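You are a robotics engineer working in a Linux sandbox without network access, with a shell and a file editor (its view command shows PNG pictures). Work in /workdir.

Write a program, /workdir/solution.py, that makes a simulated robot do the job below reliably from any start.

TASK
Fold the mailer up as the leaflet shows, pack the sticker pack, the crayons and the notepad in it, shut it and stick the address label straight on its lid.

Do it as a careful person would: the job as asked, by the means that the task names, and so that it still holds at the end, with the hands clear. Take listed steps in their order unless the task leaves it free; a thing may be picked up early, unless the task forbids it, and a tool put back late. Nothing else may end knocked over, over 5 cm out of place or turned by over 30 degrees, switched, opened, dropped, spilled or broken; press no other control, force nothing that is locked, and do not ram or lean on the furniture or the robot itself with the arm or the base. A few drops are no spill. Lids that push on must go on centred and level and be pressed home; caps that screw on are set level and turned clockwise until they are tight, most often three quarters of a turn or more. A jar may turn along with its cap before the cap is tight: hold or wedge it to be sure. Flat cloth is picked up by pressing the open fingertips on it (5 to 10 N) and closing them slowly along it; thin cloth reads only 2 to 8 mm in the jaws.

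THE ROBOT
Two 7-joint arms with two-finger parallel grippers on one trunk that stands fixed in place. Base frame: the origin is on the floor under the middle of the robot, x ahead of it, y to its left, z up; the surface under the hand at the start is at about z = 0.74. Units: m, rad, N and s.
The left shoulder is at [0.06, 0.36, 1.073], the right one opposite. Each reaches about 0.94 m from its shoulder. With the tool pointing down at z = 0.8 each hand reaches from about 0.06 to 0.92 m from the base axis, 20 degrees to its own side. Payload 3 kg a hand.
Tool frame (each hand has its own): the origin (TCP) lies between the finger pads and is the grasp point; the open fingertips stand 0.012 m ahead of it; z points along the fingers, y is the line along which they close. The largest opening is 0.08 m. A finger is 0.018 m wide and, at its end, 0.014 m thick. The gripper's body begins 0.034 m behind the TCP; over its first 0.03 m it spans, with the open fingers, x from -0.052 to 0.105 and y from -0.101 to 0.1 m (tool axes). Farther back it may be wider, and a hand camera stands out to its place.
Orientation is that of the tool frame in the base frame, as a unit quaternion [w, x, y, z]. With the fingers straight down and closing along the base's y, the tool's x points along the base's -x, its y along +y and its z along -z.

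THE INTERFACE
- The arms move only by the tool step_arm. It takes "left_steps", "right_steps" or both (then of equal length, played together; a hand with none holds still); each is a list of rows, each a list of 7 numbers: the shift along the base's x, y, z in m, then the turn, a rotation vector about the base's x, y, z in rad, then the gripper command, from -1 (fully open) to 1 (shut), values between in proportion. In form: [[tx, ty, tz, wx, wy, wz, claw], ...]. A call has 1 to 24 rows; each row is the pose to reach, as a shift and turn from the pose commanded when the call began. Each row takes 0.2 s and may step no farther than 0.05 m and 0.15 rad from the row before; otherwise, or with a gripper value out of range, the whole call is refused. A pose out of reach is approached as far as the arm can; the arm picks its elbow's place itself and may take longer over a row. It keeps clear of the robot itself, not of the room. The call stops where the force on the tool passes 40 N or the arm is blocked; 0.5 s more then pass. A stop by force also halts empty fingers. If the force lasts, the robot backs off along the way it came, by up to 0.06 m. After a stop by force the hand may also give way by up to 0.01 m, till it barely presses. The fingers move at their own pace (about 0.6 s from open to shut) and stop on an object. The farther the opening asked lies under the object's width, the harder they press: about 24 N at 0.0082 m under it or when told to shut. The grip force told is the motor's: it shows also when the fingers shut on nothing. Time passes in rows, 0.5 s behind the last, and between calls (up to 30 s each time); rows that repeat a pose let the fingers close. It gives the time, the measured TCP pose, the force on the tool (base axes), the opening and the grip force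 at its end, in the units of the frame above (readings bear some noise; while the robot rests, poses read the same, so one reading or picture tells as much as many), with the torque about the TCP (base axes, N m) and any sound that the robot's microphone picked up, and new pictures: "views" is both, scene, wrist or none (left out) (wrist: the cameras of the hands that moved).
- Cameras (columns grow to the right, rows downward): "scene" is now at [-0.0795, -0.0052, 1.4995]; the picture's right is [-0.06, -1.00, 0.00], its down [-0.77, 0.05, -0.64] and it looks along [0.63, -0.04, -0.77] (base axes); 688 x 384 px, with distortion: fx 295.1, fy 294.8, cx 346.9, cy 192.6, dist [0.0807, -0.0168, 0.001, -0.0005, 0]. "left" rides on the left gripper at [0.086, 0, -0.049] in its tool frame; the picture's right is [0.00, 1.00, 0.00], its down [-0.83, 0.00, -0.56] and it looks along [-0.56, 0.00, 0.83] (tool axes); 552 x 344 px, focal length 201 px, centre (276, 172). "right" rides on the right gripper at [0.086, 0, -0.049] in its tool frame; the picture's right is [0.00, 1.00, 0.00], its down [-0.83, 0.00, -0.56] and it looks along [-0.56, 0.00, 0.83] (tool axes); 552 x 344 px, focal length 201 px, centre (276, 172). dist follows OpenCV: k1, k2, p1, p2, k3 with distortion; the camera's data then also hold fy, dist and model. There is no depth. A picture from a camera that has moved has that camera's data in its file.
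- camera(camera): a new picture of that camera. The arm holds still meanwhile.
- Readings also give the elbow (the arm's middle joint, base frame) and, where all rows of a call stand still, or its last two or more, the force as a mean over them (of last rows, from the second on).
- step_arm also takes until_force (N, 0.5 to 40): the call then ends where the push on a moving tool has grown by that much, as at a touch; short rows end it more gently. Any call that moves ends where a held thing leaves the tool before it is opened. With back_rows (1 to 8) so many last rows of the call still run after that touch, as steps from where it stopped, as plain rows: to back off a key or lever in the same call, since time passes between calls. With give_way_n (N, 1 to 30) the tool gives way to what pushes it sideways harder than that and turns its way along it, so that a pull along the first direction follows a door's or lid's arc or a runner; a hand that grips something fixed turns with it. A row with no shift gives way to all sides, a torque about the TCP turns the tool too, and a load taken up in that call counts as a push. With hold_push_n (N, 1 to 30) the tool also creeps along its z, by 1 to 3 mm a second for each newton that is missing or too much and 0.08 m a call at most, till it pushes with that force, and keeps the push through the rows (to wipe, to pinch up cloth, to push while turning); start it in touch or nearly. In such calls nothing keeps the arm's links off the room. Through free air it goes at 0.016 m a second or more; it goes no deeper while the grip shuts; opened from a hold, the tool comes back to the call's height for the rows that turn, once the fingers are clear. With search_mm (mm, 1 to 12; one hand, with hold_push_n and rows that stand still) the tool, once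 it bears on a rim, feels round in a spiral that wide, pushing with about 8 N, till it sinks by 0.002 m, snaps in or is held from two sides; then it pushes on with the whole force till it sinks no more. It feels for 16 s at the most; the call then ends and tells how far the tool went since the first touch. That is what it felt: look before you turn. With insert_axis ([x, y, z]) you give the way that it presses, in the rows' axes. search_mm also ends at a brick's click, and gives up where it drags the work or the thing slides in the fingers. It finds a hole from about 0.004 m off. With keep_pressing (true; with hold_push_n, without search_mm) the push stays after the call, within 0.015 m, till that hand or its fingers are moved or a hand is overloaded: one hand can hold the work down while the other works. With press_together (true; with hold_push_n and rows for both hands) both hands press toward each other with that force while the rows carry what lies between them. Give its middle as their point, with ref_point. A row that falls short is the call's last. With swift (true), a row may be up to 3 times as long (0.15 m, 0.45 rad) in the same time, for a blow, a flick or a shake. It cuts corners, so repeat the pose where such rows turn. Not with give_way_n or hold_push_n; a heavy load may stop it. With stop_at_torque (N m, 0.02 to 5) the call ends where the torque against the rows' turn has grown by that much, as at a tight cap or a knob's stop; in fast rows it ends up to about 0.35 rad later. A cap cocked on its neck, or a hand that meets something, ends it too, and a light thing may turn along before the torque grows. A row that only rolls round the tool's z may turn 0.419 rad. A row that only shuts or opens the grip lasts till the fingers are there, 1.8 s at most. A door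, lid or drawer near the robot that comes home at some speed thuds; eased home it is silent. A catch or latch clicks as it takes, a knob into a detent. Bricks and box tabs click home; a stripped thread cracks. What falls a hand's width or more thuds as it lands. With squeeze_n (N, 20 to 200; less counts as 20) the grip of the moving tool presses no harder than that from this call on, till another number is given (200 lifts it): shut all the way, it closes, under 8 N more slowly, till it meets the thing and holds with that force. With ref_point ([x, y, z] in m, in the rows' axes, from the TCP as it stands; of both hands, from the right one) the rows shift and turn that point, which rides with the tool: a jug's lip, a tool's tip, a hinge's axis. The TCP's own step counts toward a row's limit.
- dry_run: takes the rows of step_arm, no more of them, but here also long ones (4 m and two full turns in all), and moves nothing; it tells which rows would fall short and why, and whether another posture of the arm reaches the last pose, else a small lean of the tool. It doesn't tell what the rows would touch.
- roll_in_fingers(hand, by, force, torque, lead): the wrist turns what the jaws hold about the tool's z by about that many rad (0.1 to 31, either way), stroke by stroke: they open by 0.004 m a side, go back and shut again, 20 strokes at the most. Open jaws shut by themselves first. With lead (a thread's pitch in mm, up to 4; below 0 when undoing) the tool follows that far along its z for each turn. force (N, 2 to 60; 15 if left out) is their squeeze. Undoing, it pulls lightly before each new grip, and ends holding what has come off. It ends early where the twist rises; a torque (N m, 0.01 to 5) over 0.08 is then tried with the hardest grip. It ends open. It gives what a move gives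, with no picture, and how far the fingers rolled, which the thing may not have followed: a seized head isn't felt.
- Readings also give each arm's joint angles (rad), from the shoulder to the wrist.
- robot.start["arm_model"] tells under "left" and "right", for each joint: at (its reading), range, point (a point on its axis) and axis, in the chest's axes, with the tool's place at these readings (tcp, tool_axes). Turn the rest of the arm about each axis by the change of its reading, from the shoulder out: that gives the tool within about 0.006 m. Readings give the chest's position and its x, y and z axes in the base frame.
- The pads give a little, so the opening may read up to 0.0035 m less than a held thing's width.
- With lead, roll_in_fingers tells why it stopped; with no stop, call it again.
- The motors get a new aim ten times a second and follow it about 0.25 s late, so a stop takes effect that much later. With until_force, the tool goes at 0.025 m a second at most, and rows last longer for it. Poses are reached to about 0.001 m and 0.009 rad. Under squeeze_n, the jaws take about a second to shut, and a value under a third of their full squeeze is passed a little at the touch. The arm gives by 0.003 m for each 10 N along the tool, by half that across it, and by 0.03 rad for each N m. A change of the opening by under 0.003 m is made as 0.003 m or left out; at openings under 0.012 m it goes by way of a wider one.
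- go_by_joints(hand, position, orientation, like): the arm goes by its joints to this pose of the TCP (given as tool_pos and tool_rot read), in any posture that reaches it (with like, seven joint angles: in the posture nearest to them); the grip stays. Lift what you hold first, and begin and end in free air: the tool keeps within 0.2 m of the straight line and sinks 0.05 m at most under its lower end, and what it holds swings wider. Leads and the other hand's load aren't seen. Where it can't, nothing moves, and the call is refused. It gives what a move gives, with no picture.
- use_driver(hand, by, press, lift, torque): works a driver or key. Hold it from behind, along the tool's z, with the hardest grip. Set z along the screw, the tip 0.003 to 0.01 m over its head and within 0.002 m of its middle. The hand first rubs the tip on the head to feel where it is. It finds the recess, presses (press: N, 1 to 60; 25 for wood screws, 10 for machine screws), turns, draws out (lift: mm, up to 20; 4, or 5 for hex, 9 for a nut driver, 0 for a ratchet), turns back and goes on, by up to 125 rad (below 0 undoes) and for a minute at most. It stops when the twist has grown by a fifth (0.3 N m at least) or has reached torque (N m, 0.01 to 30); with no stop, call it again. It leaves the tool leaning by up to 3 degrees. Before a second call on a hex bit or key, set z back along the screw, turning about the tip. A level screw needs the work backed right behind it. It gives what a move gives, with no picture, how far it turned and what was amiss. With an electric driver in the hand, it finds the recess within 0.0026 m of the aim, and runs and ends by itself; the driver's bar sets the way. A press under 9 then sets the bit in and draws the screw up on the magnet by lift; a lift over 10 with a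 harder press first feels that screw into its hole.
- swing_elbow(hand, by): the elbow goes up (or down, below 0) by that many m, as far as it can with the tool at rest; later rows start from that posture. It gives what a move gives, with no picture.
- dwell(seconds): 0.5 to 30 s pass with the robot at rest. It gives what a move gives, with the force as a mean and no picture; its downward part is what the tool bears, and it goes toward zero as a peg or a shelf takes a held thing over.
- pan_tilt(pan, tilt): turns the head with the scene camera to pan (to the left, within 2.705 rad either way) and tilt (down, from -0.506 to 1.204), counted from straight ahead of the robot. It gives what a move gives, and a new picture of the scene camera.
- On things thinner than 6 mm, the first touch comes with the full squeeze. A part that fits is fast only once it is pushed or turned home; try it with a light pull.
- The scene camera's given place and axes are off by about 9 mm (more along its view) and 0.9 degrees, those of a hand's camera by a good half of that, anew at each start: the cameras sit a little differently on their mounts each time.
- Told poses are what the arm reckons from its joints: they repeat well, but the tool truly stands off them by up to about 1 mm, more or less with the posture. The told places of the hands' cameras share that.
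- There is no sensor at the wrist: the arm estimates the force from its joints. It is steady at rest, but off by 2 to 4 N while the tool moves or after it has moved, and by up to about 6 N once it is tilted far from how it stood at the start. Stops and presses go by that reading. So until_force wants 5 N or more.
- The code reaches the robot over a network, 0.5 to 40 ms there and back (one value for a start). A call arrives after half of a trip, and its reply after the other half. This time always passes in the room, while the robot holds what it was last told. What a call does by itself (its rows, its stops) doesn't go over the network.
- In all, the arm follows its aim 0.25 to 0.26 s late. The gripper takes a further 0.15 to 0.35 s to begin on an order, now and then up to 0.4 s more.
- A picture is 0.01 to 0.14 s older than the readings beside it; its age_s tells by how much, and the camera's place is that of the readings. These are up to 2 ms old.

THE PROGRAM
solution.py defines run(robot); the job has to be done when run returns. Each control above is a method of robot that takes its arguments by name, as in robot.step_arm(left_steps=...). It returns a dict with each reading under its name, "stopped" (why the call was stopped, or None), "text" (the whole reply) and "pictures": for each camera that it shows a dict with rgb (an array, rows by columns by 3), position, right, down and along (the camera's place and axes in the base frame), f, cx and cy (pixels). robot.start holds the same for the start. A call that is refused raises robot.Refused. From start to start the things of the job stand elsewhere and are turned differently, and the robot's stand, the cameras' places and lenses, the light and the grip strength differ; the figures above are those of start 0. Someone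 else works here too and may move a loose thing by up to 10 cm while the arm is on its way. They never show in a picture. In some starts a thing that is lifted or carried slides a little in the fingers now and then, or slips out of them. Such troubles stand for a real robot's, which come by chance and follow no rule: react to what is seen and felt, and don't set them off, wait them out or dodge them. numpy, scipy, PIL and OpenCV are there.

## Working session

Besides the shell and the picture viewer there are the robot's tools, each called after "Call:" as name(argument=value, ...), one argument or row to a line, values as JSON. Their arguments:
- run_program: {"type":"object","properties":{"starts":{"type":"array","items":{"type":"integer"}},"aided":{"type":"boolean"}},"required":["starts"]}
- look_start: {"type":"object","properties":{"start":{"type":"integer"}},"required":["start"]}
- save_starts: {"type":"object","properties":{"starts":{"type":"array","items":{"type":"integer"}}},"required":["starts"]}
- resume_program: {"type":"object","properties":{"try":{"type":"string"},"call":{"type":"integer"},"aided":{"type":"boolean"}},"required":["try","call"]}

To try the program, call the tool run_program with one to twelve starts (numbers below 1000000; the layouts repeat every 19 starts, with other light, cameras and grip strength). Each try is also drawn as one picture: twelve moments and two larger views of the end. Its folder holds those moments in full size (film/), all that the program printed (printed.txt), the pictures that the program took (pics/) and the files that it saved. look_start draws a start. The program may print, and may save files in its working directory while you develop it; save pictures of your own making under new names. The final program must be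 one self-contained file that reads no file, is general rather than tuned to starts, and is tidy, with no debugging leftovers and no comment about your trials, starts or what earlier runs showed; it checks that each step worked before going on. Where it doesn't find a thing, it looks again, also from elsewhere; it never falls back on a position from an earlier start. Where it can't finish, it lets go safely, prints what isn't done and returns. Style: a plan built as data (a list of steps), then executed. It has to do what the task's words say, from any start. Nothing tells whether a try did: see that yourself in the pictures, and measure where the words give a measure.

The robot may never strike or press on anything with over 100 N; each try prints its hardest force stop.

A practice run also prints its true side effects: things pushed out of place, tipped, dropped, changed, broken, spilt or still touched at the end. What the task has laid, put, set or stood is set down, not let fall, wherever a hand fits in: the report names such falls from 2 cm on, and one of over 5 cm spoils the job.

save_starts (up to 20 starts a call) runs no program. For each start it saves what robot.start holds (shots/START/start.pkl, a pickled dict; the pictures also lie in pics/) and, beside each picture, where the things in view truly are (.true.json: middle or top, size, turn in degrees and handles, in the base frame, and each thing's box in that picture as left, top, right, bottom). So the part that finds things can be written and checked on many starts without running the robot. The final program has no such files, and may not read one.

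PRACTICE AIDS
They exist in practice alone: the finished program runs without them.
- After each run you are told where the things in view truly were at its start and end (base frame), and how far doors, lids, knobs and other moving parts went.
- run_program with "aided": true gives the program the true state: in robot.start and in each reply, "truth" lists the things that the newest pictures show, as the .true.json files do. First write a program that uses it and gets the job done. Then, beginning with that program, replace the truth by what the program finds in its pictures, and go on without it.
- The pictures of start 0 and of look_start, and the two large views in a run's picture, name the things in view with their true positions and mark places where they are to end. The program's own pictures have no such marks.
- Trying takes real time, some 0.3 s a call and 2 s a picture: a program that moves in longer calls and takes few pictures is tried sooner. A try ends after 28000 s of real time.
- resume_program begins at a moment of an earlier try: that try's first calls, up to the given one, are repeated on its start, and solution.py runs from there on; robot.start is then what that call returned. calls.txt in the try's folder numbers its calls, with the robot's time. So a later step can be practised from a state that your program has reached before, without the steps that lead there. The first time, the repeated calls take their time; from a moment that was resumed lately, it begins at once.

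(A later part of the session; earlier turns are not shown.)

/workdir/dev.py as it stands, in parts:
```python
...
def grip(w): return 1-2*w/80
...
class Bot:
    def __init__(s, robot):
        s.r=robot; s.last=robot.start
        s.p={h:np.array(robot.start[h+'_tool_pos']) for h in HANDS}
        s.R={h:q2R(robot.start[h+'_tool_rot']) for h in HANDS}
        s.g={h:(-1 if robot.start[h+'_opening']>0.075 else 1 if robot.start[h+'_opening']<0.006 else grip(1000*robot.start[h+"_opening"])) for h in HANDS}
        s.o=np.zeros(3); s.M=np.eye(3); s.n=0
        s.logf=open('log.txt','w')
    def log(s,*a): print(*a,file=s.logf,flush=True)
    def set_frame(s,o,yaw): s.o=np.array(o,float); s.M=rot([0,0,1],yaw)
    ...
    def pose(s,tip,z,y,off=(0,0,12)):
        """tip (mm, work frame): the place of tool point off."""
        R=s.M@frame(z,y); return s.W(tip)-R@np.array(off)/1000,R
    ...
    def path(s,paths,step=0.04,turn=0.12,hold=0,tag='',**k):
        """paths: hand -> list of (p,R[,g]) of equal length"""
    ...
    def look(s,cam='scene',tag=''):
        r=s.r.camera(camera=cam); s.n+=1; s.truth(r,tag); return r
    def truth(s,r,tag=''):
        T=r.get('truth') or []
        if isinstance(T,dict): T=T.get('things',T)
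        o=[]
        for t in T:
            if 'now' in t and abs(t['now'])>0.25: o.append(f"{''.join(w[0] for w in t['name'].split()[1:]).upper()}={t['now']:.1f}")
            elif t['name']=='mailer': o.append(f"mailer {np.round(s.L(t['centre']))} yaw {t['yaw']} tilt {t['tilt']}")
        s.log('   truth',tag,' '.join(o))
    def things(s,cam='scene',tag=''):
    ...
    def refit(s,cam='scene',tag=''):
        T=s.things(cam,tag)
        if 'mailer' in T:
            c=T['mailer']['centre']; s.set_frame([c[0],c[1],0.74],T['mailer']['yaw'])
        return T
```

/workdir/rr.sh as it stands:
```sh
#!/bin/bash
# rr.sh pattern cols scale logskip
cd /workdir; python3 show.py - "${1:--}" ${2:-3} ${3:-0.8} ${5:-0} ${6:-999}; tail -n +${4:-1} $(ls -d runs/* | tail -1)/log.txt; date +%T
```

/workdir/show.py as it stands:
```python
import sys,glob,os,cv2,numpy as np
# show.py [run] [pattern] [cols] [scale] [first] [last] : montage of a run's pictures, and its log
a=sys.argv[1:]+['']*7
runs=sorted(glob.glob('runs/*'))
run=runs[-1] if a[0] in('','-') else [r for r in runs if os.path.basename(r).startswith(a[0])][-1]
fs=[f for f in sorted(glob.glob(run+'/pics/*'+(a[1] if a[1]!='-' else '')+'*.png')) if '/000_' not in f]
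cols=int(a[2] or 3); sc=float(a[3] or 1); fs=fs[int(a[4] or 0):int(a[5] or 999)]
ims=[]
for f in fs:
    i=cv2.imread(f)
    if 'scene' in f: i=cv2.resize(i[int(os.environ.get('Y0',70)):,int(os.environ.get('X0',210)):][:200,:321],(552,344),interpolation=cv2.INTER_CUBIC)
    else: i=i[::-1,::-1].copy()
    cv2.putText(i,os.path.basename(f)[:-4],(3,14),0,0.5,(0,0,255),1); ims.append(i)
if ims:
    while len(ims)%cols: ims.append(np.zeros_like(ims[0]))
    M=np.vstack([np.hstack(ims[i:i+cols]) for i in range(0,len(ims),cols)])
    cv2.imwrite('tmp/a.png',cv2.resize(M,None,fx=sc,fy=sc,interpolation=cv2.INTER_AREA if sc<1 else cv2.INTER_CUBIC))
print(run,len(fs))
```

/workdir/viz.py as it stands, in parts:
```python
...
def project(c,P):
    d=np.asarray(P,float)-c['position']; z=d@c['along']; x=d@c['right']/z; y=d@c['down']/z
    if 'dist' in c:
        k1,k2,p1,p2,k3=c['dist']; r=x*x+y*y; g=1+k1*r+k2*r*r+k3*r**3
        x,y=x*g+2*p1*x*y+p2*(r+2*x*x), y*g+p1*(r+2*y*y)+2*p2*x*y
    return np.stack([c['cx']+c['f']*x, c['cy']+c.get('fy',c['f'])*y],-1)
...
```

```bash
cd /workdir && ./rr.sh - 4 0.6 1
```

```text
runs/021_start0 13
1  t=77.3 l -20.7,-23.9,23.7 F 1.7,-1.2,-1.9 o0 | r 33.2,-87.7,39.0 F 0.5,3.4,-0.3 o0  
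2  t=78.6 l -21.4,16.7,9.2 F 0.6,-1.3,2.5 o0 | r 33.1,-87.6,39.0 F 0.7,3.4,-0.2 o0  
3 press t=80.3 l -21.4,16.7,8.8 F -5.9,-6.8,29.7 o0 | r 33.1,-87.9,39.1 F 0.7,3.6,-0.4 o0  
4  t=81.3 l -21.4,16.8,8.8 F -5.9,-6.8,29.6 o0 | r 34.9,-95.9,30.4 F 1.5,3.5,0.9 o0  
5 fold 125 t=84.6 l -21.3,16.8,8.8 F -5.4,-6.4,29.2 o0 | r 35.2,-41.5,34.7 F 2.3,-2.5,1.4 o0  
   truth  mailer [1. 1. 1.] yaw -90.0 tilt 0 FW=121.4 LWT=0.4 RWT=0.4
7 back 55 t=113.0 l -20.6,17.4,8.8 F -4.7,-5.6,29.3 o0 | r 34.8,-94.8,31.0 F 2.5,2.3,-0.2 o0  
   truth  mailer [1. 2. 1.] yaw -90.0 tilt 0 FW=71.8 LWT=0.4 RWT=0.4
9 fold 140 t=116.6 l -20.3,18.3,8.7 F -3.2,-3.6,28.5 o0 | r 35.2,-19.5,39.1 F 1.2,-3.8,-2.0 o0  
   truth  mailer [1. 3. 1.] yaw -89.0 tilt 0 FW=135.5 RFE=-2.3 LFE=-2.3 RWT=0.4 LWT=0.4
11 back 60 t=119.7 l -20.3,18.4,8.7 F -3.3,-3.7,28.9 o0 | r 35.0,-91.5,33.3 F 1.0,1.0,0.3 o0  
   truth  mailer [2. 3. 1.] yaw -89.0 tilt 0 FW=76.3 RFE=-1.3 LFE=-1.3 LWT=0.4 RWT=0.4
13 fold 155 t=122.5 l -19.9,20.6,9.5 F -0.2,-1.1,0.5 o5 | r 34.8,-18.7,35.3 F 1.4,1.9,3.9 o0 row 12 (left hand): the force on the tool passed its limit at 40 N (the readings are from after the stop) 
     elbows [0.299, 0.2069, 1.2349] [0.2989, 0.2081, 1.2349] [-0.1179, -0.136, 1.2289] [-0.033, -0.0889, 1.2299]
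   truth  mailer [2. 7. 1.] yaw -88.0 tilt 0 FW=135.8 RFE=-2.6 LOW=0.3 ROW=0.3 LFE=-2.6 LBE=0.4 RWT=0.3 LWT=0.4
15 back 70 t=125.7 l -19.6,20.6,9.3 F 0.2,-1.4,1.2 o0 | r 35.7,-84.7,36.4 F 2.2,1.2,-0.3 o0  
   truth  mailer [3. 9. 1.] yaw -87.0 tilt 0 FW=78.0 RFE=-1.0 LOW=0.6 LBE=0.5 LFE=-1.0 LWT=0.3 ROW=0.3
17 fold 168 t=129.4 l -19.8,20.7,9.3 F 1.0,-0.5,1.1 o0 | r 35.4,-8.7,19.1 F 0.9,0.8,5.6 o0  
   truth  mailer [ 1. 38.  1.] yaw -83.0 tilt 0 FW=126.3 RFE=-1.0 LFE=-1.0 LBE=0.5 LWT=0.3
19 back 75 t=132.6 l -19.7,20.6,9.3 F 1.0,-0.5,0.2 o0 | r 35.2,-80.3,37.6 F 2.1,2.0,1.1 o0  
   truth  mailer [ 0. 44.  1.] yaw -82.0 tilt 0 FW=78.0 LFE=-1.0 RFE=-1.0 LWT=0.3 LBE=0.5
21 fold 178 t=136.3 l -19.8,20.9,9.4 F 0.4,0.5,0.1 o0 | r 35.4,-7.5,9.7 F 1.7,-0.0,0.8 o0  
   truth  mailer [-2. 56.  1.] yaw -79.0 tilt 0 FW=88.3 RFE=-1.0 LFE=-1.0 LWT=0.3 LBE=0.5
23 back 80 t=139.4 l -19.8,20.6,9.3 F 0.6,-0.9,0.8 o0 | r 35.6,-77.1,38.9 F 1.2,1.0,-0.4 o0  
   truth  mailer [-2. 57.  1.] yaw -79.0 tilt 0 FW=78.0 LFE=-1.0 LWT=0.3 RFE=-1.0 LBE=0.5
   truth  mailer [-2. 57.  1.] yaw -79.0 tilt 0 FW=77.9 LFE=-1.0 LWT=0.3 RFE=-1.0 LBE=0.5
26  t=162.0 l -19.8,20.7,9.3 F 0.2,-1.3,0.2 o0 | r 60.5,-110.5,98.7 F 0.9,0.9,-1.1 o0  
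27  t=163.2 l -19.8,20.3,90.8 F 1.0,-0.7,-1.2 o0 | r 60.3,-110.0,98.9 F 1.0,0.9,-1.1 o0  
   truth  mailer [-2. 57.  2.] yaw -79.0 tilt 0 FW=77.9 LFE=-1.0 RFE=-1.0 LWT=0.3 LBE=0.5
10:43:24
```

View /workdir/tmp/a.png

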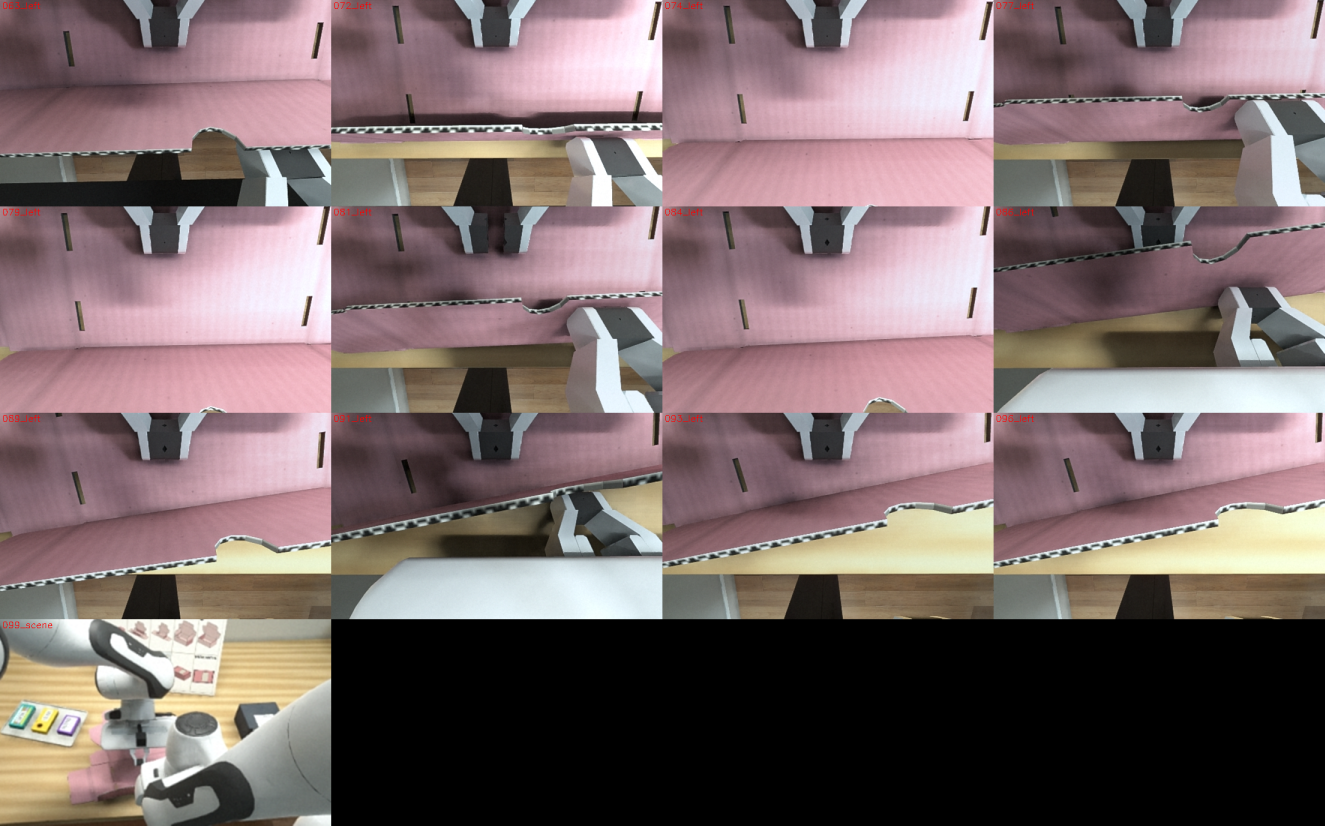

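```bash
cd /workdir && cat > solution.py <<'EOF'
import sys; sys.path.insert(0,'/workdir')
from dev import *
def run(robot):
    b=Bot(robot)
    b.set_frame([0.366,-0.061,0.74],-91)
    h='right'
    q=np.sqrt(.5)
    def push(ang,gap=0):
        a=np.radians(ang); d=np.array([0,-np.cos(a),np.sin(a)]); n=np.array([0,-np.sin(a),-np.cos(a)])
        H=np.array([20,-57,1.5])+(1.5+gap)*n
        l=np.radians(np.interp(ang,[0,20,110,150],[35,45,45,25]))
        z=np.array([0,np.sin(l),-np.cos(l)])
        p=H+58*d+10*z if ang<45 else H+46*d
        return b.pose(p,z,[1,0,0],off=(9 if ang<=90+np.degrees(l)+45 and ang<180-np.degrees(l) else -9,0,12))+(1,)
    hold=lambda z,y=15: b.pose([-25,y,z],[0,-q,-q],[-1,0,0],off=(-9,0,12))+(1,)
    p=push(-1,2)
    b.path({h:[(p[0]+[-0.015,0,0.04],p[1]),(p[0]+[-0.015,0,0],p[1]),p]},hold=1)
    b.path({'left':[hold(60),hold(8)]},hold=1)
    b.path({'left':[hold(-3)]},step=0.003,hold=2,tag='press')
    last=0
    for a,back,wait in ((145,55,0),(160,70,0),(160,70,10),(160,75,30),(160,75,60)):
        b.path({h:[push(x) for x in np.linspace(last,a,14)]},step=0.012,hold=4,tag=f'fold {a}')
        while wait: w=min(wait,30); robot.dwell(seconds=w); wait-=w
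        b.look('left')
        b.path({h:[push(x,2) for x in np.linspace(a,back,8)]},step=0.02,hold=4,tag=f'back {back}')
        b.look('left'); last=back
    robot.dwell(seconds=30)
    b.look('left')
    b.path({h:[b.pose([60,-110,100],[0,0,-1],[1,0,0])]})
    b.path({'left':[hold(80)]})
    b.path({'left':[b.pose([-200,60,150],[0,0,-1],[-1,0,0])]})
    b.refit()
    def pinch(ang,w,s=44):
        a=np.radians(ang); d=np.array([0,-np.cos(a),np.sin(a)])
        return b.pose(np.array([35,-59,1.5])+s*d,-d,[0,-np.sin(a),-np.cos(a)],off=(0,0,0))+(grip(w),)
    b.path({h:[pinch(90,40,100),pinch(90,40)]},hold=1)
    b.path({h:[pinch(90,0)]},hold=4)
    for a in (75,60,52):
        b.path({h:[pinch(a,0)]},turn=0.05,hold=2,tag=f'tip {a}')
        b.look()
    b.path({h:[pinch(90,0)]},turn=0.05,hold=2)
    b.path({h:[pinch(90,40)]},hold=4)
    b.look()
EOF
```

```text
(no output)
```

Call:
resume_program(
  try="018_start0",
  call=15,
  aided=true,
)

```text
start 0: the program crashed; ended at 31 s after 1 calls; force stops 0; side effects: none; picture: runs/022_start0/film.png
truly, at the start (base frame, m): mailer middle [0.471, -0.109, 0.741], turned -103.0 degrees; sticker pack middle [0.639, 0.254, 0.752], turned -17.0 degrees; mailer inside top [0.475, -0.11, 0.743], turned -103.0 degrees; crayons middle [0.662, 0.329, 0.753], turned -15.0 degrees; notepad middle [0.616, 0.176, 0.752], turned -18.0 degrees; address label middle [0.531, -0.439, 0.815], turned -89.0 degrees; order tray middle [0.64, 0.255, 0.745], turned -17.0 degrees; mailer left inner wall middle [0.516, 0.078, 0.741], turned to 0.0 degrees (shut 90.0, open 0.0); mailer right wall top middle [0.434, -0.264, 0.741], turned to 0.0 degrees (shut 90.0, open 0.0); mailer right outer wall middle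 [0.441, -0.233, 0.741], turned to -0.0 degrees (shut 90.0, open 0.0); mailer right back ear middle [0.527, -0.247, 0.741], turned to 0.0 degrees (shut 90.0, open 0.0); mailer right inner wall middle [0.426, -0.295, 0.741], turned to 0.0 degrees (shut 90.0, open 0.0); mailer left wall top middle [0.508, 0.047, 0.741], turned to 0.0 degrees (shut 90.0, open 0.0); mailer right front ear middle [0.358, -0.206, 0.741], turned to -0.0 degrees (shut 90.0, open 0.0); mailer right lid wing middle [0.616, -0.255, 0.741], turned to 0.0 degrees (shut 90.0, open 0.0); label feeder middle [0.572, -0.438, 0.777], turned -89.0 degrees
truly, at the end (base frame, m): mailer middle [0.366, -0.061, 0.742], turned -91.0 degrees; sticker pack middle [0.639, 0.254, 0.752], turned -17.0 degrees; mailer inside top [0.37, -0.061, 0.743], turned -91.0 degrees; crayons middle [0.662, 0.329, 0.753], turned -15.0 degrees; notepad middle [0.616, 0.176, 0.752], turned -18.0 degrees; mailer front wall middle [0.278, -0.06, 0.742], turned to 0.1 degrees (shut 90.0, open 0.0); mailer right front ear middle [0.278, -0.181, 0.742], turned to 0.0 degrees (shut 90.0, open 0.0); mailer left front ear middle [0.28, 0.061, 0.742], turned to 0.0 degrees (shut 90.0, open 0.0); mailer left inner wall middle [0.367, 0.131, 0.742], turned to -0.0 degrees (shut 90.0, open 0.0); mailer right outer wall middle [0.364, -0.188, 0.742], turned to -0.0 degrees (shut 90.0, open 0.0); mailer left wall top middle [0.367, 0.099, 0.742], turned to 0.5 degrees (shut 90.0, open 0.0); mailer left back ear middle [0.453, 0.06, 0.742], turned to 0.1 degrees (shut 90.0, open 0.0); mailer left outer wall middle [0.367, 0.067, 0.742], turned to -0.0 degrees (shut 90.0, open 0.0); mailer left lid wing middle [0.542, 0.046, 0.742], turned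 to 0.0 degrees (shut 90.0, open 0.0); mailer right inner wall middle [0.364, -0.252, 0.742], turned to -0.0 degrees (shut 90.0, open 0.0); mailer back wall middle [0.454, -0.061, 0.742], turned to 0.0 degrees (shut 90.0, open 0.0)
truly, parts that move: mailer left inner wall turns from 90 (shut) to 0 (open) degrees: 0 at the start, 0 to 0 on the way, -0 at the end; mailer right wall top turns from 90 (shut) to 0 (open) degrees: 0 at the start, 0 to 0.4 on the way, 0.4 at the end; mailer right outer wall turns from 90 (shut) to 0 (open) degrees: -0 at the start, -0 to -0 on the way, -0 at the end; mailer right back ear turns from 90 (shut) to 0 (open) degrees: 0 at the start, 0 to 0 on the way, 0 at the end; mailer right inner wall turns from 90 (shut) to 0 (open) degrees: 0 at the start, 0 to 0 on the way, -0 at the end; mailer left wall top turns from 90 (shut) to 0 (open) degrees: 0 at the start, 0 to 0.5 on the way, 0.5 at the end; mailer right front ear turns from 90 (shut) to 0 (open) degrees: -0 at the start, -0 to -0 on the way, 0 at the end; mailer right lid wing turns from 90 (shut) to 0 (open) degrees: 0 at the start, 0 to 0 on the way, 0 at the end
out of reach
```

```bash
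cd /workdir && Y0=130 ./rr.sh - 4 0.6 1 2
```

```text
runs/022_start0 0
1  t=31.2 l -199.6,59.9,149.7 F -1.5,0.5,1.8 o0 | r 19.6,-131.3,-12.4 F 2.4,-0.2,2.7 o0  right hand out of reach, approached as far as the arm can: row 8 (row 8: the arm would meet the robot's body; short by 0.004 m and 0.0 rad)
10:47:28
```

View /workdir/tmp/a.png

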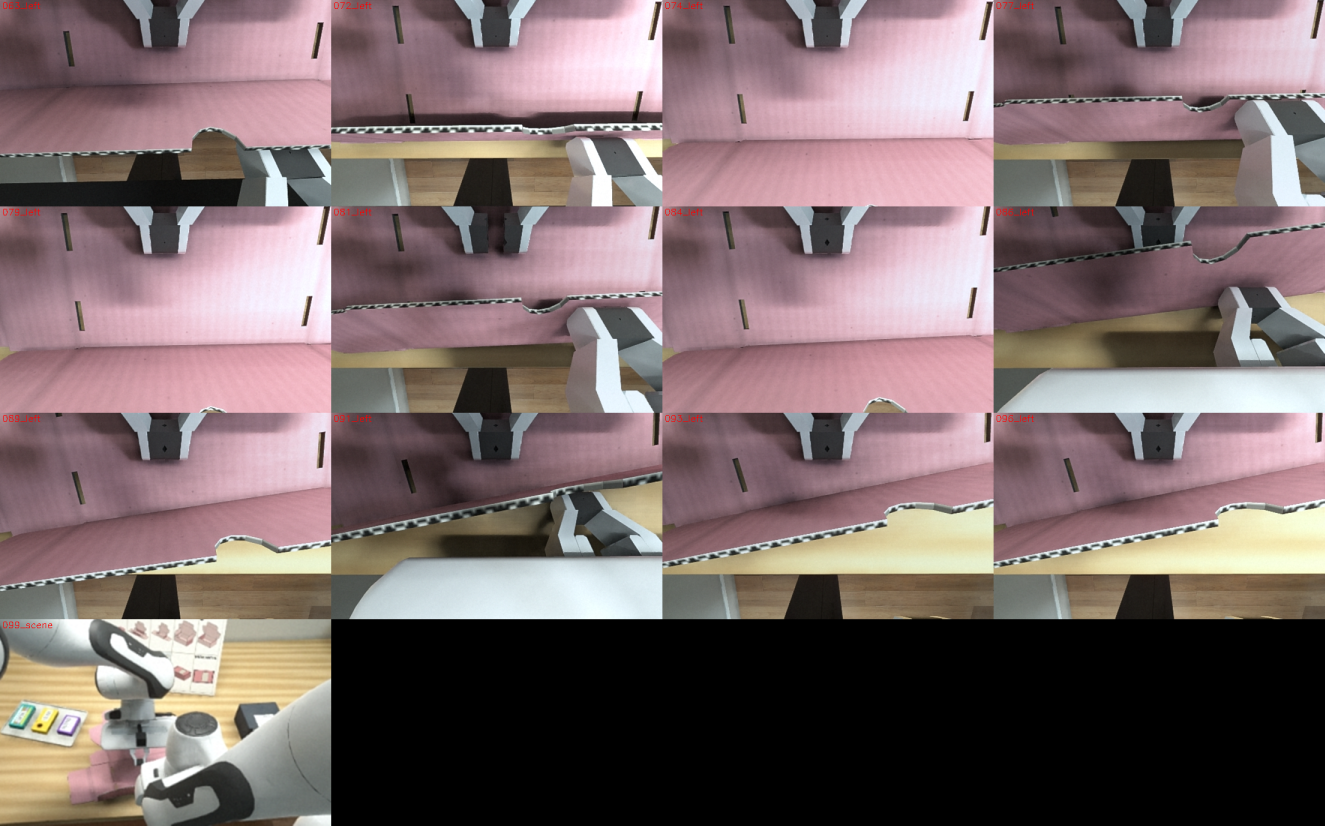

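```bash
cd /workdir && sed -i 's/^print(run,len(fs))/else: cv2.imwrite("tmp\/a.png",np.zeros((8,8,3),np.uint8))\nprint(run,len(fs))/' show.py && sed -i 's/\[35,45,45,25\]/[30,43,45,25]/' solution.py
```

```text
(no output)
```

Call:
resume_program(
  try="018_start0",
  call=15,
  aided=true,
)

```text
start 0: the program crashed; ended at 221 s after 40 calls; force stops 1, the hardest at 40 N; side effects: mailer front is still touched; picture: runs/023_start0/film.png
truly, at the start (base frame, m): mailer middle [0.471, -0.109, 0.741], turned -103.0 degrees; sticker pack middle [0.639, 0.254, 0.752], turned -17.0 degrees; mailer inside top [0.475, -0.11, 0.743], turned -103.0 degrees; crayons middle [0.662, 0.329, 0.753], turned -15.0 degrees; notepad middle [0.616, 0.176, 0.752], turned -18.0 degrees; address label middle [0.531, -0.439, 0.815], turned -89.0 degrees; order tray middle [0.64, 0.255, 0.745], turned -17.0 degrees; mailer left inner wall middle [0.516, 0.078, 0.741], turned to 0.0 degrees (shut 90.0, open 0.0); mailer right wall top middle [0.434, -0.264, 0.741], turned to 0.0 degrees (shut 90.0, open 0.0); mailer right outer wall middle [0.441, -0.233, 0.741], turned to -0.0 degrees (shut 90.0, open 0.0); mailer right back ear middle [0.527, -0.247, 0.741], turned to 0.0 degrees (shut 90.0, open 0.0); mailer right inner wall middle [0.426, -0.295, 0.741], turned to 0.0 degrees (shut 90.0, open 0.0); mailer left wall top middle [0.508, 0.047, 0.741], turned to 0.0 degrees (shut 90.0, open 0.0); mailer right front ear middle [0.358, -0.206, 0.741], turned to -0.0 degrees (shut 90.0, open 0.0); mailer right lid wing middle [0.616, -0.255, 0.741], turned to 0.0 degrees (shut 90.0, open 0.0); label feeder middle [0.572, -0.438, 0.777], turned -89.0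 degrees
truly, at the end (base frame, m): mailer middle [0.429, -0.063, 0.742], turned -82.0 degrees; sticker pack middle [0.639, 0.254, 0.752], turned -17.0 degrees; mailer inside top [0.433, -0.063, 0.743], turned -82.0 degrees; crayons middle [0.662, 0.329, 0.753], turned -15.0 degrees; notepad middle [0.616, 0.176, 0.752], turned -18.0 degrees; mailer front wall middle [0.355, -0.073, 0.766], turned to 57.3 degrees (shut 90.0, open 0.0); mailer right front ear middle [0.369, -0.193, 0.764], turned to -7.2 degrees (shut 90.0, open 0.0); mailer right outer wall middle [0.446, -0.19, 0.743], turned to 0.2 degrees (shut 90.0, open 0.0); mailer left front ear middle [0.336, 0.046, 0.763], turned to -7.2 degrees (shut 90.0, open 0.0); mailer left inner wall middle [0.403, 0.127, 0.742], turned to -0.0 degrees (shut 90.0, open 0.0); mailer left wall top middle [0.407, 0.095, 0.742], turned to 0.2 degrees (shut 90.0, open 0.0); mailer back wall middle [0.516, -0.052, 0.742], turned to -0.1 degrees (shut 90.0, open 0.0); mailer left outer wall middle [0.412, 0.063, 0.742], turned to 0.2 degrees (shut 90.0, open 0.0); mailer left back ear middle [0.498, 0.068, 0.742], turned to 0.4 degrees (shut 90.0, open 0.0); mailer right back ear middle [0.531, -0.172, 0.743], turned to 0.4 degrees (shut 90.0, open 0.0); mailer left lid wing middle [0.588, 0.067, 0.742], turned to 0.2 degrees (shut 90.0, open 0.0)
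truly, parts that move: mailer left inner wall turns from 90 (shut) to 0 (open) degrees: 0 at the start, 0 to 0 on the way, -0 at the end; mailer right wall top turns from 90 (shut) to 0 (open) degrees: 0 at the start, -0.1 to 0.4 on the way, -0 at the end; mailer right outer wall turns from 90 (shut) to 0 (open) degrees: -0 at the start, -0 to 0.7 on the way, 0.2 at the end; mailer right back ear turns from 90 (shut) to 0 (open) degrees: 0 at the start, 0 to 0.4 on the way, 0.4 at the end; mailer right inner wall turns from 90 (shut) to 0 (open) degrees: 0 at the start, -0.2 to 0 on the way, -0.1 at the end; mailer left wall top turns from 90 (shut) to 0 (open) degrees: 0 at the start, 0 to 0.5 on the way, 0.2 at the end; mailer right front ear turns from 90 (shut) to 0 (open) degrees: -0 at the start, -27.9 to -0 on the way, -7.2 at the end; mailer right lid wing turns from 90 (shut) to 0 (open) degrees: 0 at the start, 0 to 0 on the way, 0 at the end
out of reach
```

```bash
cd /workdir && Y0=130 ./rr.sh - 4 0.6 1 2
```

```text
runs/023_start0 12
1  t=31.4 l -199.7,60.0,149.9 F -0.2,-0.0,2.1 o0 | r 19.6,-117.7,-16.1 F 2.3,-0.8,2.0 o0  
2  t=33.9 l -25.4,8.1,14.3 F 0.7,-0.7,-1.5 o0 | r 19.6,-117.9,-16.1 F 2.0,0.0,2.0 o0  
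3 press t=35.6 l -25.1,8.5,8.8 F -4.9,-4.5,18.1 o0 | r 19.5,-118.1,-16.0 F 2.0,0.0,2.1 o0  
4 fold 145 t=40.0 l -24.0,10.9,9.0 F 0.5,1.7,13.9 o0 | r 18.6,-30.4,27.8 F 0.9,-4.5,6.0 o0  
   truth  mailer [1. 3. 1.] yaw -89.0 tilt 0 FW=139.3 RFE=-9.4 LFE=-9.4 LWT=0.5 RWT=0.4
6 back 55 t=42.9 l -24.0,10.9,8.9 F 0.2,1.5,14.3 o0 | r 20.0,-92.5,31.2 F 2.1,1.6,-0.5 o0  
   truth  mailer [1. 3. 1.] yaw -89.0 tilt 0 FW=73.3 RFE=-0.8 LFE=-0.8 LWT=0.5 RWT=0.4
8 fold 160 t=47.3 l -25.0,14.1,8.8 F -1.2,5.1,12.3 o0 | r 19.7,-10.4,24.7 F 2.5,-11.0,7.9 o0  
   truth  mailer [ 2. 17.  1.] yaw -86.0 tilt 0 FW=147.0 LOW=0.9 RFE=-27.9 LFE=-27.9 ROW=0.7 LBE=0.5 LWT=0.3
10 back 70 t=50.4 l -24.8,13.2,9.0 F -1.4,4.0,13.2 o0 | r 20.1,-82.3,37.1 F 2.1,3.8,-0.5 o0  
   truth  mailer [ 3. 16.  1.] yaw -86.0 tilt 0 FW=81.0 LOW=0.8 RFE=-10.2 LFE=-10.2 LBE=0.5 LWT=0.3 ROW=0.6
12 fold 160 t=54.0 l -24.7,13.4,9.4 F 0.3,-0.8,-3.7 o5 | r 19.0,-22.5,22.8 F 0.5,1.4,3.1 o0 row 15 (left hand): the force on the tool passed its limit at 40 N (the readings are from after the stop) 
     elbows [0.2959, 0.2092, 1.2401] [0.297, 0.209, 1.2397] [0.1279, -0.2209, 1.361] [0.1791, -0.2249, 1.3461]
   truth  mailer [ 4. 24.  1.] yaw -85.0 tilt 0 FW=129.6 LOW=0.5 LFE=-10.4 RFE=-10.3 LBE=0.5 LWT=0.3 ROW=0.3
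14 back 70 t=67.6 l -24.8,13.6,9.3 F 0.0,-0.5,-4.4 o0 | r 20.1,-83.1,36.1 F 1.4,2.0,1.0 o0  
   truth  mailer [ 2. 38.  1.] yaw -84.0 tilt 0 FW=81.0 LFE=-10.3 LWT=0.3 LBE=0.5 RFE=-10.3
16 fold 160 t=72.0 l -24.7,13.6,9.3 F 0.0,-0.9,-3.8 o0 | r 20.1,-7.0,21.1 F 0.2,1.0,-0.4 o0  
   truth  mailer [-0. 63.  1.] yaw -82.0 tilt 0 FW=83.4 LFE=-10.3 RFE=-10.3 LBE=0.5
18 back 75 t=105.6 l -24.8,13.6,9.3 F -0.3,-0.9,-4.1 o0 | r 20.0,-79.8,37.2 F 2.6,1.7,0.0 o0  
   truth  mailer [-0. 63.  1.] yaw -82.0 tilt 0 FW=81.0 LFE=-10.3 RFE=-10.3 LBE=0.5
20 fold 160 t=109.9 l -24.7,13.6,9.3 F -0.1,-0.1,-2.6 o0 | r 20.0,-6.9,21.3 F 2.6,0.6,0.4 o0  
   truth  mailer [ 1. 65.  1.] yaw -82.0 tilt 0 FW=80.9 LFE=-10.2 RFE=-10.2 LBE=0.5
22 back 75 t=174.1 l -24.7,13.6,9.3 F 0.3,-0.4,-2.2 o0 | r 20.3,-79.1,37.5 F 1.5,3.0,0.6 o0  
   truth  mailer [ 1. 65.  1.] yaw -82.0 tilt 0 FW=80.9 LFE=-10.2 RFE=-10.2 LBE=0.5
   truth  mailer [ 1. 65.  1.] yaw -82.0 tilt 0 FW=80.9 LFE=-10.2 RFE=-10.2 LBE=0.4
25  t=206.6 l -24.8,13.5,9.3 F -0.6,-0.1,-1.6 o0 | r 59.9,-111.1,98.1 F 0.1,2.4,-1.4 o0  
26  t=207.8 l -24.7,13.1,92.5 F 0.1,0.9,-1.0 o0 | r 60.0,-111.2,98.8 F 0.1,1.9,-1.2 o0  
27  t=210.0 l -199.5,64.9,155.2 F -0.3,-0.5,0.5 o0 | r 59.9,-111.1,98.8 F 0.5,1.7,-1.0 o0  
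   truth  mailer [ 1. 65.  1.] yaw -82.0 tilt 0 FW=80.9 RFE=-10.2 LFE=-10.2 LBE=0.4
29  t=213.5 l -197.9,31.3,155.5 F 0.2,0.7,0.2 o0 | r 35.3,-60.2,31.9 F 1.0,1.2,-0.7 o40  
30  t=215.4 l -197.6,31.2,155.5 F -0.0,0.7,0.1 o0 | r 35.3,-60.3,32.0 F 0.7,1.9,-0.9 o3  
31 tip 75 t=217.5 l -197.7,31.2,155.5 F 0.2,0.8,0.0 o0 | r 34.7,-67.7,31.6 F 0.8,1.0,0.1 o3  
   truth  mailer [-0. -2.  2.] yaw -82.0 tilt 0 FW=74.9 RFE=-10.2 LFE=-10.2 LBE=0.4
33 tip 60 t=219.7 l -197.9,31.0,155.6 F -0.5,-0.5,-0.5 o0 | r 34.9,-76.4,28.3 F 0.8,2.8,2.2 o3  
   truth  mailer [-0. -3.  2.] yaw -82.0 tilt 0 FW=60.4 RFE=-8.8 LFE=-8.7 LBE=0.4
35 tip 52 t=220.8 l -198.1,30.8,155.8 F -0.1,0.4,0.6 o0 | r 34.2,-77.5,27.8 F 1.9,2.3,3.2 o3  right hand out of reach, approached as far as the arm can: row 3 (row 3: joint 6 at its end (1 is at the shoulder); short by 0.004 m and 0.087 rad)
10:52:26
```

View /workdir/tmp/a.png

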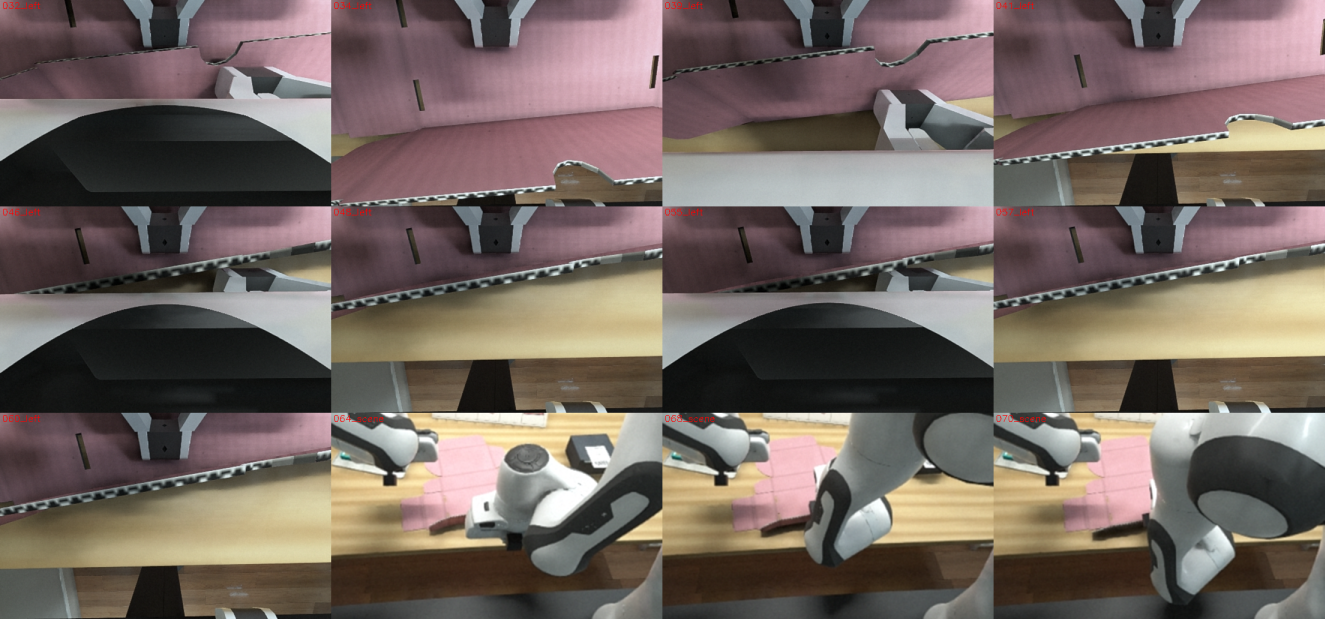

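```bash
cd /workdir && cat > edge_probe.py <<'EOF'
import pickle,json,glob,numpy as np,cv2
from viz import *
L=[]
for i in range(19):
    s=pickle.load(open(f'shots/{i}/start.pkl','rb')); c=s['pictures']['scene']
    c={k:(np.array(v) if isinstance(v,list) else v) for k,v in c.items()}
    T={}
    for f in glob.glob(f'shots/{i}/**/*.true.json',recursive=True):
        d=json.load(open(f)); d=d if isinstance(d,list) else d.get('things',d)
        for t in d: T[t['name']]=t
    xs=np.arange(0.15,0.5,0.001); ys=np.arange(-0.12,0.12,0.004)
    X,Y=np.meshgrid(xs,ys); uv=project(c,np.stack([X,Y,np.full_like(X,0.74)],-1)).astype(np.float32)
    im=cv2.remap(c['rgb'],uv[...,0],uv[...,1],cv2.INTER_LINEAR).astype(float)
    g=np.median(im,0); d=np.linalg.norm(g[4:]-g[:-4],axis=1)
    pk=[(round(xs[k+2],3),int(d[k])) for k in range(1,len(d)-1) if d[k]>=d[max(0,k-5):k+6].max() and d[k]>25]
    f=lambda n:(np.round(T[n]['centre'][:2],3).tolist(),T[n]['yaw']) if n in T else None
    lf=[n for n in T if 'leaf' in n]
    print(i,pk,'M',f('mailer'),'T',f('order tray'),'F',f('label feeder'),'L',[(f(n),T[n].get('size')) for n in lf])
EOF
python3 edge_probe.py
```

```text
0 [(np.float64(0.175), 56), (np.float64(0.303), 147), (np.float64(0.391), 27)] M ([0.471, -0.109], -103.0) T ([0.64, 0.255], -17.0) F ([0.572, -0.438], -89.0) L []
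1 [(np.float64(0.36), 55), (np.float64(0.372), 40), (np.float64(0.402), 56), (np.float64(0.418), 89)] M ([0.597, -0.021], -78.0) T None F None L []
2 [(np.float64(0.155), 28), (np.float64(0.282), 110)] M ([0.464, 0.003], -77.0) T ([0.499, 0.373], 149.0) F None L []
3 [(np.float64(0.163), 35), (np.float64(0.295), 83)] M ([0.488, -0.034], 25.0) T None F ([0.644, -0.297], -103.0) L []
4 [(np.float64(0.169), 41), (np.float64(0.297), 105)] M ([0.489, -0.088], -140.0) T ([0.639, 0.29], -155.0) F ([0.552, -0.44], -80.0) L []
5 [(np.float64(0.171), 66), (np.float64(0.237), 29), (np.float64(0.248), 141), (np.float64(0.337), 25)] M ([0.436, -0.17], -72.0) T ([0.489, 0.199], -135.0) F ([0.513, -0.465], -114.0) L []
6 [(np.float64(0.154), 42), (np.float64(0.315), 33), (np.float64(0.331), 113)] M ([0.511, 0.018], -114.0) T ([0.68, 0.324], -148.0) F None L [(([0.925, -0.081], -105.0), [0.42, 0.193, 0.265])]
7 [(np.float64(0.154), 48), (np.float64(0.319), 49), (np.float64(0.333), 156)] M ([0.511, -0.109], -101.0) T ([0.567, 0.203], 77.0) F ([0.619, -0.41], -101.0) L []
8 [(np.float64(0.177), 29), (np.float64(0.332), 49), (np.float64(0.354), 88)] M ([0.491, -0.141], -57.0) T ([0.553, 0.259], 98.0) F None L []
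9 [(np.float64(0.166), 37), (np.float64(0.279), 31), (np.float64(0.291), 115)] M ([0.446, -0.116], -67.0) T ([0.495, 0.362], -123.0) F None L []
10 [(np.float64(0.176), 40), (np.float64(0.332), 51), (np.float64(0.354), 109)] M ([0.515, -0.077], -82.0) T ([0.507, 0.289], -164.0) F None L []
11 [(np.float64(0.308), 83), (np.float64(0.325), 113), (np.float64(0.378), 47)] M ([0.506, -0.071], -89.0) T None F ([0.619, -0.412], -104.0) L []
12 [(np.float64(0.172), 49), (np.float64(0.337), 89)] M ([0.469, -0.167], -54.0) T ([0.519, 0.249], 95.0) F ([0.652, -0.441], -87.0) L []
13 [(np.float64(0.353), 46), (np.float64(0.363), 28), (np.float64(0.382), 33), (np.float64(0.398), 109)] M ([0.581, -0.14], -64.0) T ([0.62, 0.254], 58.0) F None L []
14 [(np.float64(0.159), 39), (np.float64(0.289), 80)] M ([0.426, -0.086], -104.0) T ([0.485, 0.302], 119.0) F None L []
15 [(np.float64(0.164), 64), (np.float64(0.231), 33), (np.float64(0.242), 167)] M ([0.444, -0.212], -99.0) T ([0.482, 0.242], -113.0) F ([0.554, -0.47], -117.0) L [(([0.817, -0.068], -76.0), [0.42, 0.193, 0.265])]
16 [(np.float64(0.158), 49), (np.float64(0.284), 144)] M ([0.455, -0.202], -91.0) T None F ([0.577, -0.462], -118.0) L []
17 [(np.float64(0.156), 70), (np.float64(0.267), 46), (np.float64(0.279), 174), (np.float64(0.427), 36), (np.float64(0.479), 27)] M ([0.451, -0.166], -58.0) T ([0.64, 0.267], 106.0) F ([0.537, -0.438], -83.0) L []
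18 [(np.float64(0.343), 39), (np.float64(0.375), 113)] M ([0.502, -0.09], -76.0) T ([0.556, 0.288], 54.0) F None L []
```

```bash
cd /workdir && python3 - <<'EOF'
s=open('dev.py').read()
s=s.replace("o.append(f\"mailer {np.round(s.L(t['centre']))} yaw {t['yaw']} tilt {t['tilt']}\")","o.append(f\"mailer {np.round(s.L(t['centre']))} yaw {t['yaw']} tilt {t['tilt']}\")\n            if t['name'] in s.watch: o.append(f\"[{t['name'][7:]} {np.round(s.L(t['centre']))}]\")")
s=s.replace("s.logf=open('log.txt','w')","s.logf=open('log.txt','w'); s.watch=[]")
s=s.replace("abs(t['now'])>0.25","abs(t['now'])>0.9")
open('dev.py','w').write(s)
EOF
cat > solution.py <<'EOF'
import sys; sys.path.insert(0,'/workdir')
from dev import *
def run(robot):
    b=Bot(robot); b.watch=['mailer tuck flap','mailer lid']
    b.set_frame([0.366,-0.061,0.74],-91)
    q=np.sqrt(.5)
    A=lambda x,y,z: b.pose([x,y,z],[0,0,-1],[1,0,0])+(1,)
    B=lambda x,y,z: b.pose([x,y,z],[q,0,-q],[0,-1,0],off=(9,0,12))+(1,)
    b.path({'right':[A(30,-107,60),A(30,-107,8)],'left':[B(-110,255,100),B(-110,255,17)]},hold=1)
    b.path({'right':[A(30,-107,-4)]},step=0.003,hold=2,tag='seesaw')
    b.look('left')
    b.path({'right':[A(30,-107,-10)]},step=0.003,hold=2,tag='seesaw')
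    b.look('left')
    b.path({'left':[B(-68,252,17)]},step=0.01,hold=1)
    b.path({'right':[A(30,-107,20)]},step=0.004)
    b.look('left')
    H=lambda x,y,z: b.pose([x,y,z],[-q*.7,0,-1],[0,1,0],off=(-9,0,12))+(1,)
    hold=lambda x,y,z: b.pose([x,y,z],[0,0,-1],[0,-1,0])+(1,)
    b.path({'right':[hold(40,-40,60),hold(40,-40,8)]},hold=1)
    b.path({'right':[hold(40,-40,-2)]},step=0.003,hold=2,tag='press')
    def P(a,r=190):
        a=np.radians(a); return B(-68,59+r*np.cos(a)+8*np.sin(a),1.5+r*np.sin(a)-8*np.cos(a))
    last=8
    for a in (20,40,60,80):
        b.path({'left':[P(x) for x in np.linspace(last,a,5)]},step=0.02,hold=2,tag=f'lift {a}'); last=a
        b.look()
    b.path({'left':[P(x) for x in np.linspace(80,15,8)]},step=0.03,hold=2,tag='back')
    b.look()
EOF
```

```text
(no output)
```

Call:
resume_program(
  try="018_start0",
  call=15,
  aided=true,
)

```text
start 0: the program ran to its end; ended at 57 s after 20 calls; force stops 0; side effects: mailer is still touched; picture: runs/024_start0/film.png
truly, at the start (base frame, m): mailer middle [0.471, -0.109, 0.741], turned -103.0 degrees; sticker pack middle [0.639, 0.254, 0.752], turned -17.0 degrees; mailer inside top [0.475, -0.11, 0.743], turned -103.0 degrees; crayons middle [0.662, 0.329, 0.753], turned -15.0 degrees; notepad middle [0.616, 0.176, 0.752], turned -18.0 degrees; address label middle [0.531, -0.439, 0.815], turned -89.0 degrees; order tray middle [0.64, 0.255, 0.745], turned -17.0 degrees; mailer left inner wall middle [0.516, 0.078, 0.741], turned to 0.0 degrees (shut 90.0, open 0.0); mailer right wall top middle [0.434, -0.264, 0.741], turned to 0.0 degrees (shut 90.0, open 0.0); mailer right outer wall middle [0.441, -0.233, 0.741], turned to -0.0 degrees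 (shut 90.0, open 0.0); mailer right back ear middle [0.527, -0.247, 0.741], turned to 0.0 degrees (shut 90.0, open 0.0); mailer right inner wall middle [0.426, -0.295, 0.741], turned to 0.0 degrees (shut 90.0, open 0.0); mailer left wall top middle [0.508, 0.047, 0.741], turned to 0.0 degrees (shut 90.0, open 0.0); mailer right front ear middle [0.358, -0.206, 0.741], turned to -0.0 degrees (shut 90.0, open 0.0); mailer right lid wing middle [0.616, -0.255, 0.741], turned to 0.0 degrees (shut 90.0, open 0.0); label feeder middle [0.572, -0.438, 0.777], turned -89.0 degrees
truly, at the end (base frame, m): mailer middle [0.323, -0.077, 0.741], turned -99.0 degrees; sticker pack middle [0.639, 0.254, 0.752], turned -17.0 degrees; mailer inside top [0.327, -0.078, 0.743], turned -99.0 degrees; crayons middle [0.662, 0.329, 0.753], turned -15.0 degrees; notepad middle [0.616, 0.176, 0.752], turned -18.0 degrees; address label middle [0.531, -0.439, 0.815], turned -89.0 degrees; mailer back wall middle [0.41, -0.091, 0.742], turned to 0.1 degrees (shut 90.0, open 0.0); mailer front wall middle [0.236, -0.063, 0.741], turned to -1.3 degrees (shut 90.0, open 0.0); mailer right outer wall middle [0.302, -0.203, 0.742], turned to 0.0 degrees (shut 90.0, open 0.0); mailer left lid wing middle [0.513, 0.002, 0.742], turned to 1.1 degrees (shut 90.0, open 0.0); mailer right back ear middle [0.389, -0.211, 0.742], turned to 0.0 degrees (shut 90.0, open 0.0); mailer right front ear middle [0.218, -0.183, 0.741], turned to 0.1 degrees (shut 90.0, open 0.0); mailer right wall top middle [0.297, -0.235, 0.742], turned to 0.4 degrees (shut 90.0, open 0.0); mailer tuck flap middle [0.577, -0.118, 0.742], turned to 0.4 degrees (shut 90.0, open 0.0); mailer left outer wall middle [0.343,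 0.049, 0.742], turned to 0.4 degrees (shut 90.0, open 0.0); mailer left back ear middle [0.427, 0.028, 0.742], turned to 0.0 degrees (shut 90.0, open 0.0)
truly, parts that move: mailer left inner wall turns from 90 (shut) to 0 (open) degrees: 0 at the start, 0 to 0 on the way, -0 at the end; mailer right wall top turns from 90 (shut) to 0 (open) degrees: 0 at the start, 0 to 0.4 on the way, 0.4 at the end; mailer right outer wall turns from 90 (shut) to 0 (open) degrees: -0 at the start, -0 to -0 on the way, 0 at the end; mailer right back ear turns from 90 (shut) to 0 (open) degrees: 0 at the start, 0 to 0 on the way, 0 at the end; mailer right inner wall turns from 90 (shut) to 0 (open) degrees: 0 at the start, 0 to 0 on the way, -0 at the end; mailer left wall top turns from 90 (shut) to 0 (open) degrees: 0 at the start, 0 to 0.5 on the way, 0.4 at the end; mailer right front ear turns from 90 (shut) to 0 (open) degrees: -0 at the start, -0 to 0.1 on the way, 0.1 at the end; mailer right lid wing turns from 90 (shut) to 0 (open) degrees: 0 at the start, 0 to 0 on the way, 0 at the end
```

```bash
cd /workdir && Y0=70 ./rr.sh - 4 0.6 1 2
```

```text
runs/024_start0 6
1  t=32.1 l -116.3,254.3,10.4 F -1.1,2.1,-0.8 o0 | r 29.7,-106.5,8.0 F 0.6,1.3,0.0 o0  
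2 seesaw t=34.0 l -116.3,254.4,10.4 F -1.0,2.0,-0.6 o0 | r 29.8,-106.6,-3.3 F 1.4,2.4,3.7 o0  
   truth  mailer [ 0. -3. 20.] yaw -90.0 tilt 13 FW=-3.3 [tuck flap [ -2. 247.  77.]] [lid [ -2. 167.  59.]]
4 seesaw t=35.6 l -116.4,254.4,10.4 F -1.1,1.8,-0.4 o0 | r 29.8,-106.8,-9.4 F 1.7,0.5,3.2 o0  
   truth  mailer [ -1. -12.  36.] yaw -91.0 tilt 27 FW=-3.0 [tuck flap [ -2. 218. 152.]] [lid [ -2. 144. 114.]]
6  t=37.3 l -74.0,251.2,10.6 F 0.8,-0.2,-0.9 o0 | r 29.8,-106.9,-9.4 F 1.6,0.2,3.2 o0  
7  t=39.5 l -74.1,251.4,10.7 F 0.6,-0.2,-1.1 o0 | r 30.1,-106.8,19.4 F 0.3,1.0,-0.9 o0  
   truth  mailer [ 18. -44.   2.] yaw -99.0 tilt 1 FW=-1.3 LLW=1.1 [tuck flap [ 53. 211.   2.]] [lid [ 42. 130.   2.]]
9  t=43.4 l -74.5,251.6,10.6 F 0.3,-1.3,-1.9 o0 | r 39.4,-39.8,8.2 F 1.9,0.2,0.6 o0  
10 press t=45.1 l -74.3,251.4,10.8 F 0.3,-1.1,-1.8 o0 | r 39.8,-40.0,3.3 F 4.5,-3.0,16.0 o0  
11 lift 20 t=47.0 l -75.0,239.6,52.5 F -1.2,-0.3,-2.0 o0 | r 39.8,-40.0,3.3 F 4.5,-3.1,16.0 o0  
   truth  mailer [ 17. -43.   1.] yaw -99.0 tilt 0 FW=-1.3 LLW=1.1 [tuck flap [ 53. 211.   2.]]
13 lift 40 t=48.9 l -74.1,208.8,111.2 F 1.3,-0.7,-1.5 o0 | r 39.8,-39.9,3.3 F 4.7,-2.8,16.0 o0  
   truth  mailer [ 17. -43.   1.] yaw -99.0 tilt 0 FW=-1.3 LLW=1.1 [lid [ 42. 130.   2.]]
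15 lift 60 t=50.9 l -74.2,159.8,155.3 F 0.8,0.0,-1.6 o0 | r 39.7,-39.9,3.3 F 4.3,-2.5,16.0 o0  
   truth  mailer [ 17. -43.   1.] yaw -99.0 tilt 0 FW=-1.3 LLW=1.1 [lid [ 42. 130.   2.]]
17 lift 80 t=52.8 l -74.3,98.9,180.7 F 0.4,-0.9,-1.1 o0 | r 39.7,-39.9,3.3 F 4.5,-2.7,16.1 o0  
   truth  mailer [ 17. -43.   1.] yaw -99.0 tilt 0 FW=-1.3 [lid [ 42. 130.   2.]]
19 back t=56.8 l -74.8,243.9,36.7 F 0.2,1.7,-2.0 o0 | r 39.6,-39.8,3.3 F 4.0,-2.5,15.4 o0  
   truth  mailer [ 17. -43.   1.] yaw -99.0 tilt 0 FW=-1.3 LLW=1.1 [tuck flap [ 53. 212.   2.]]
10:57:47
```

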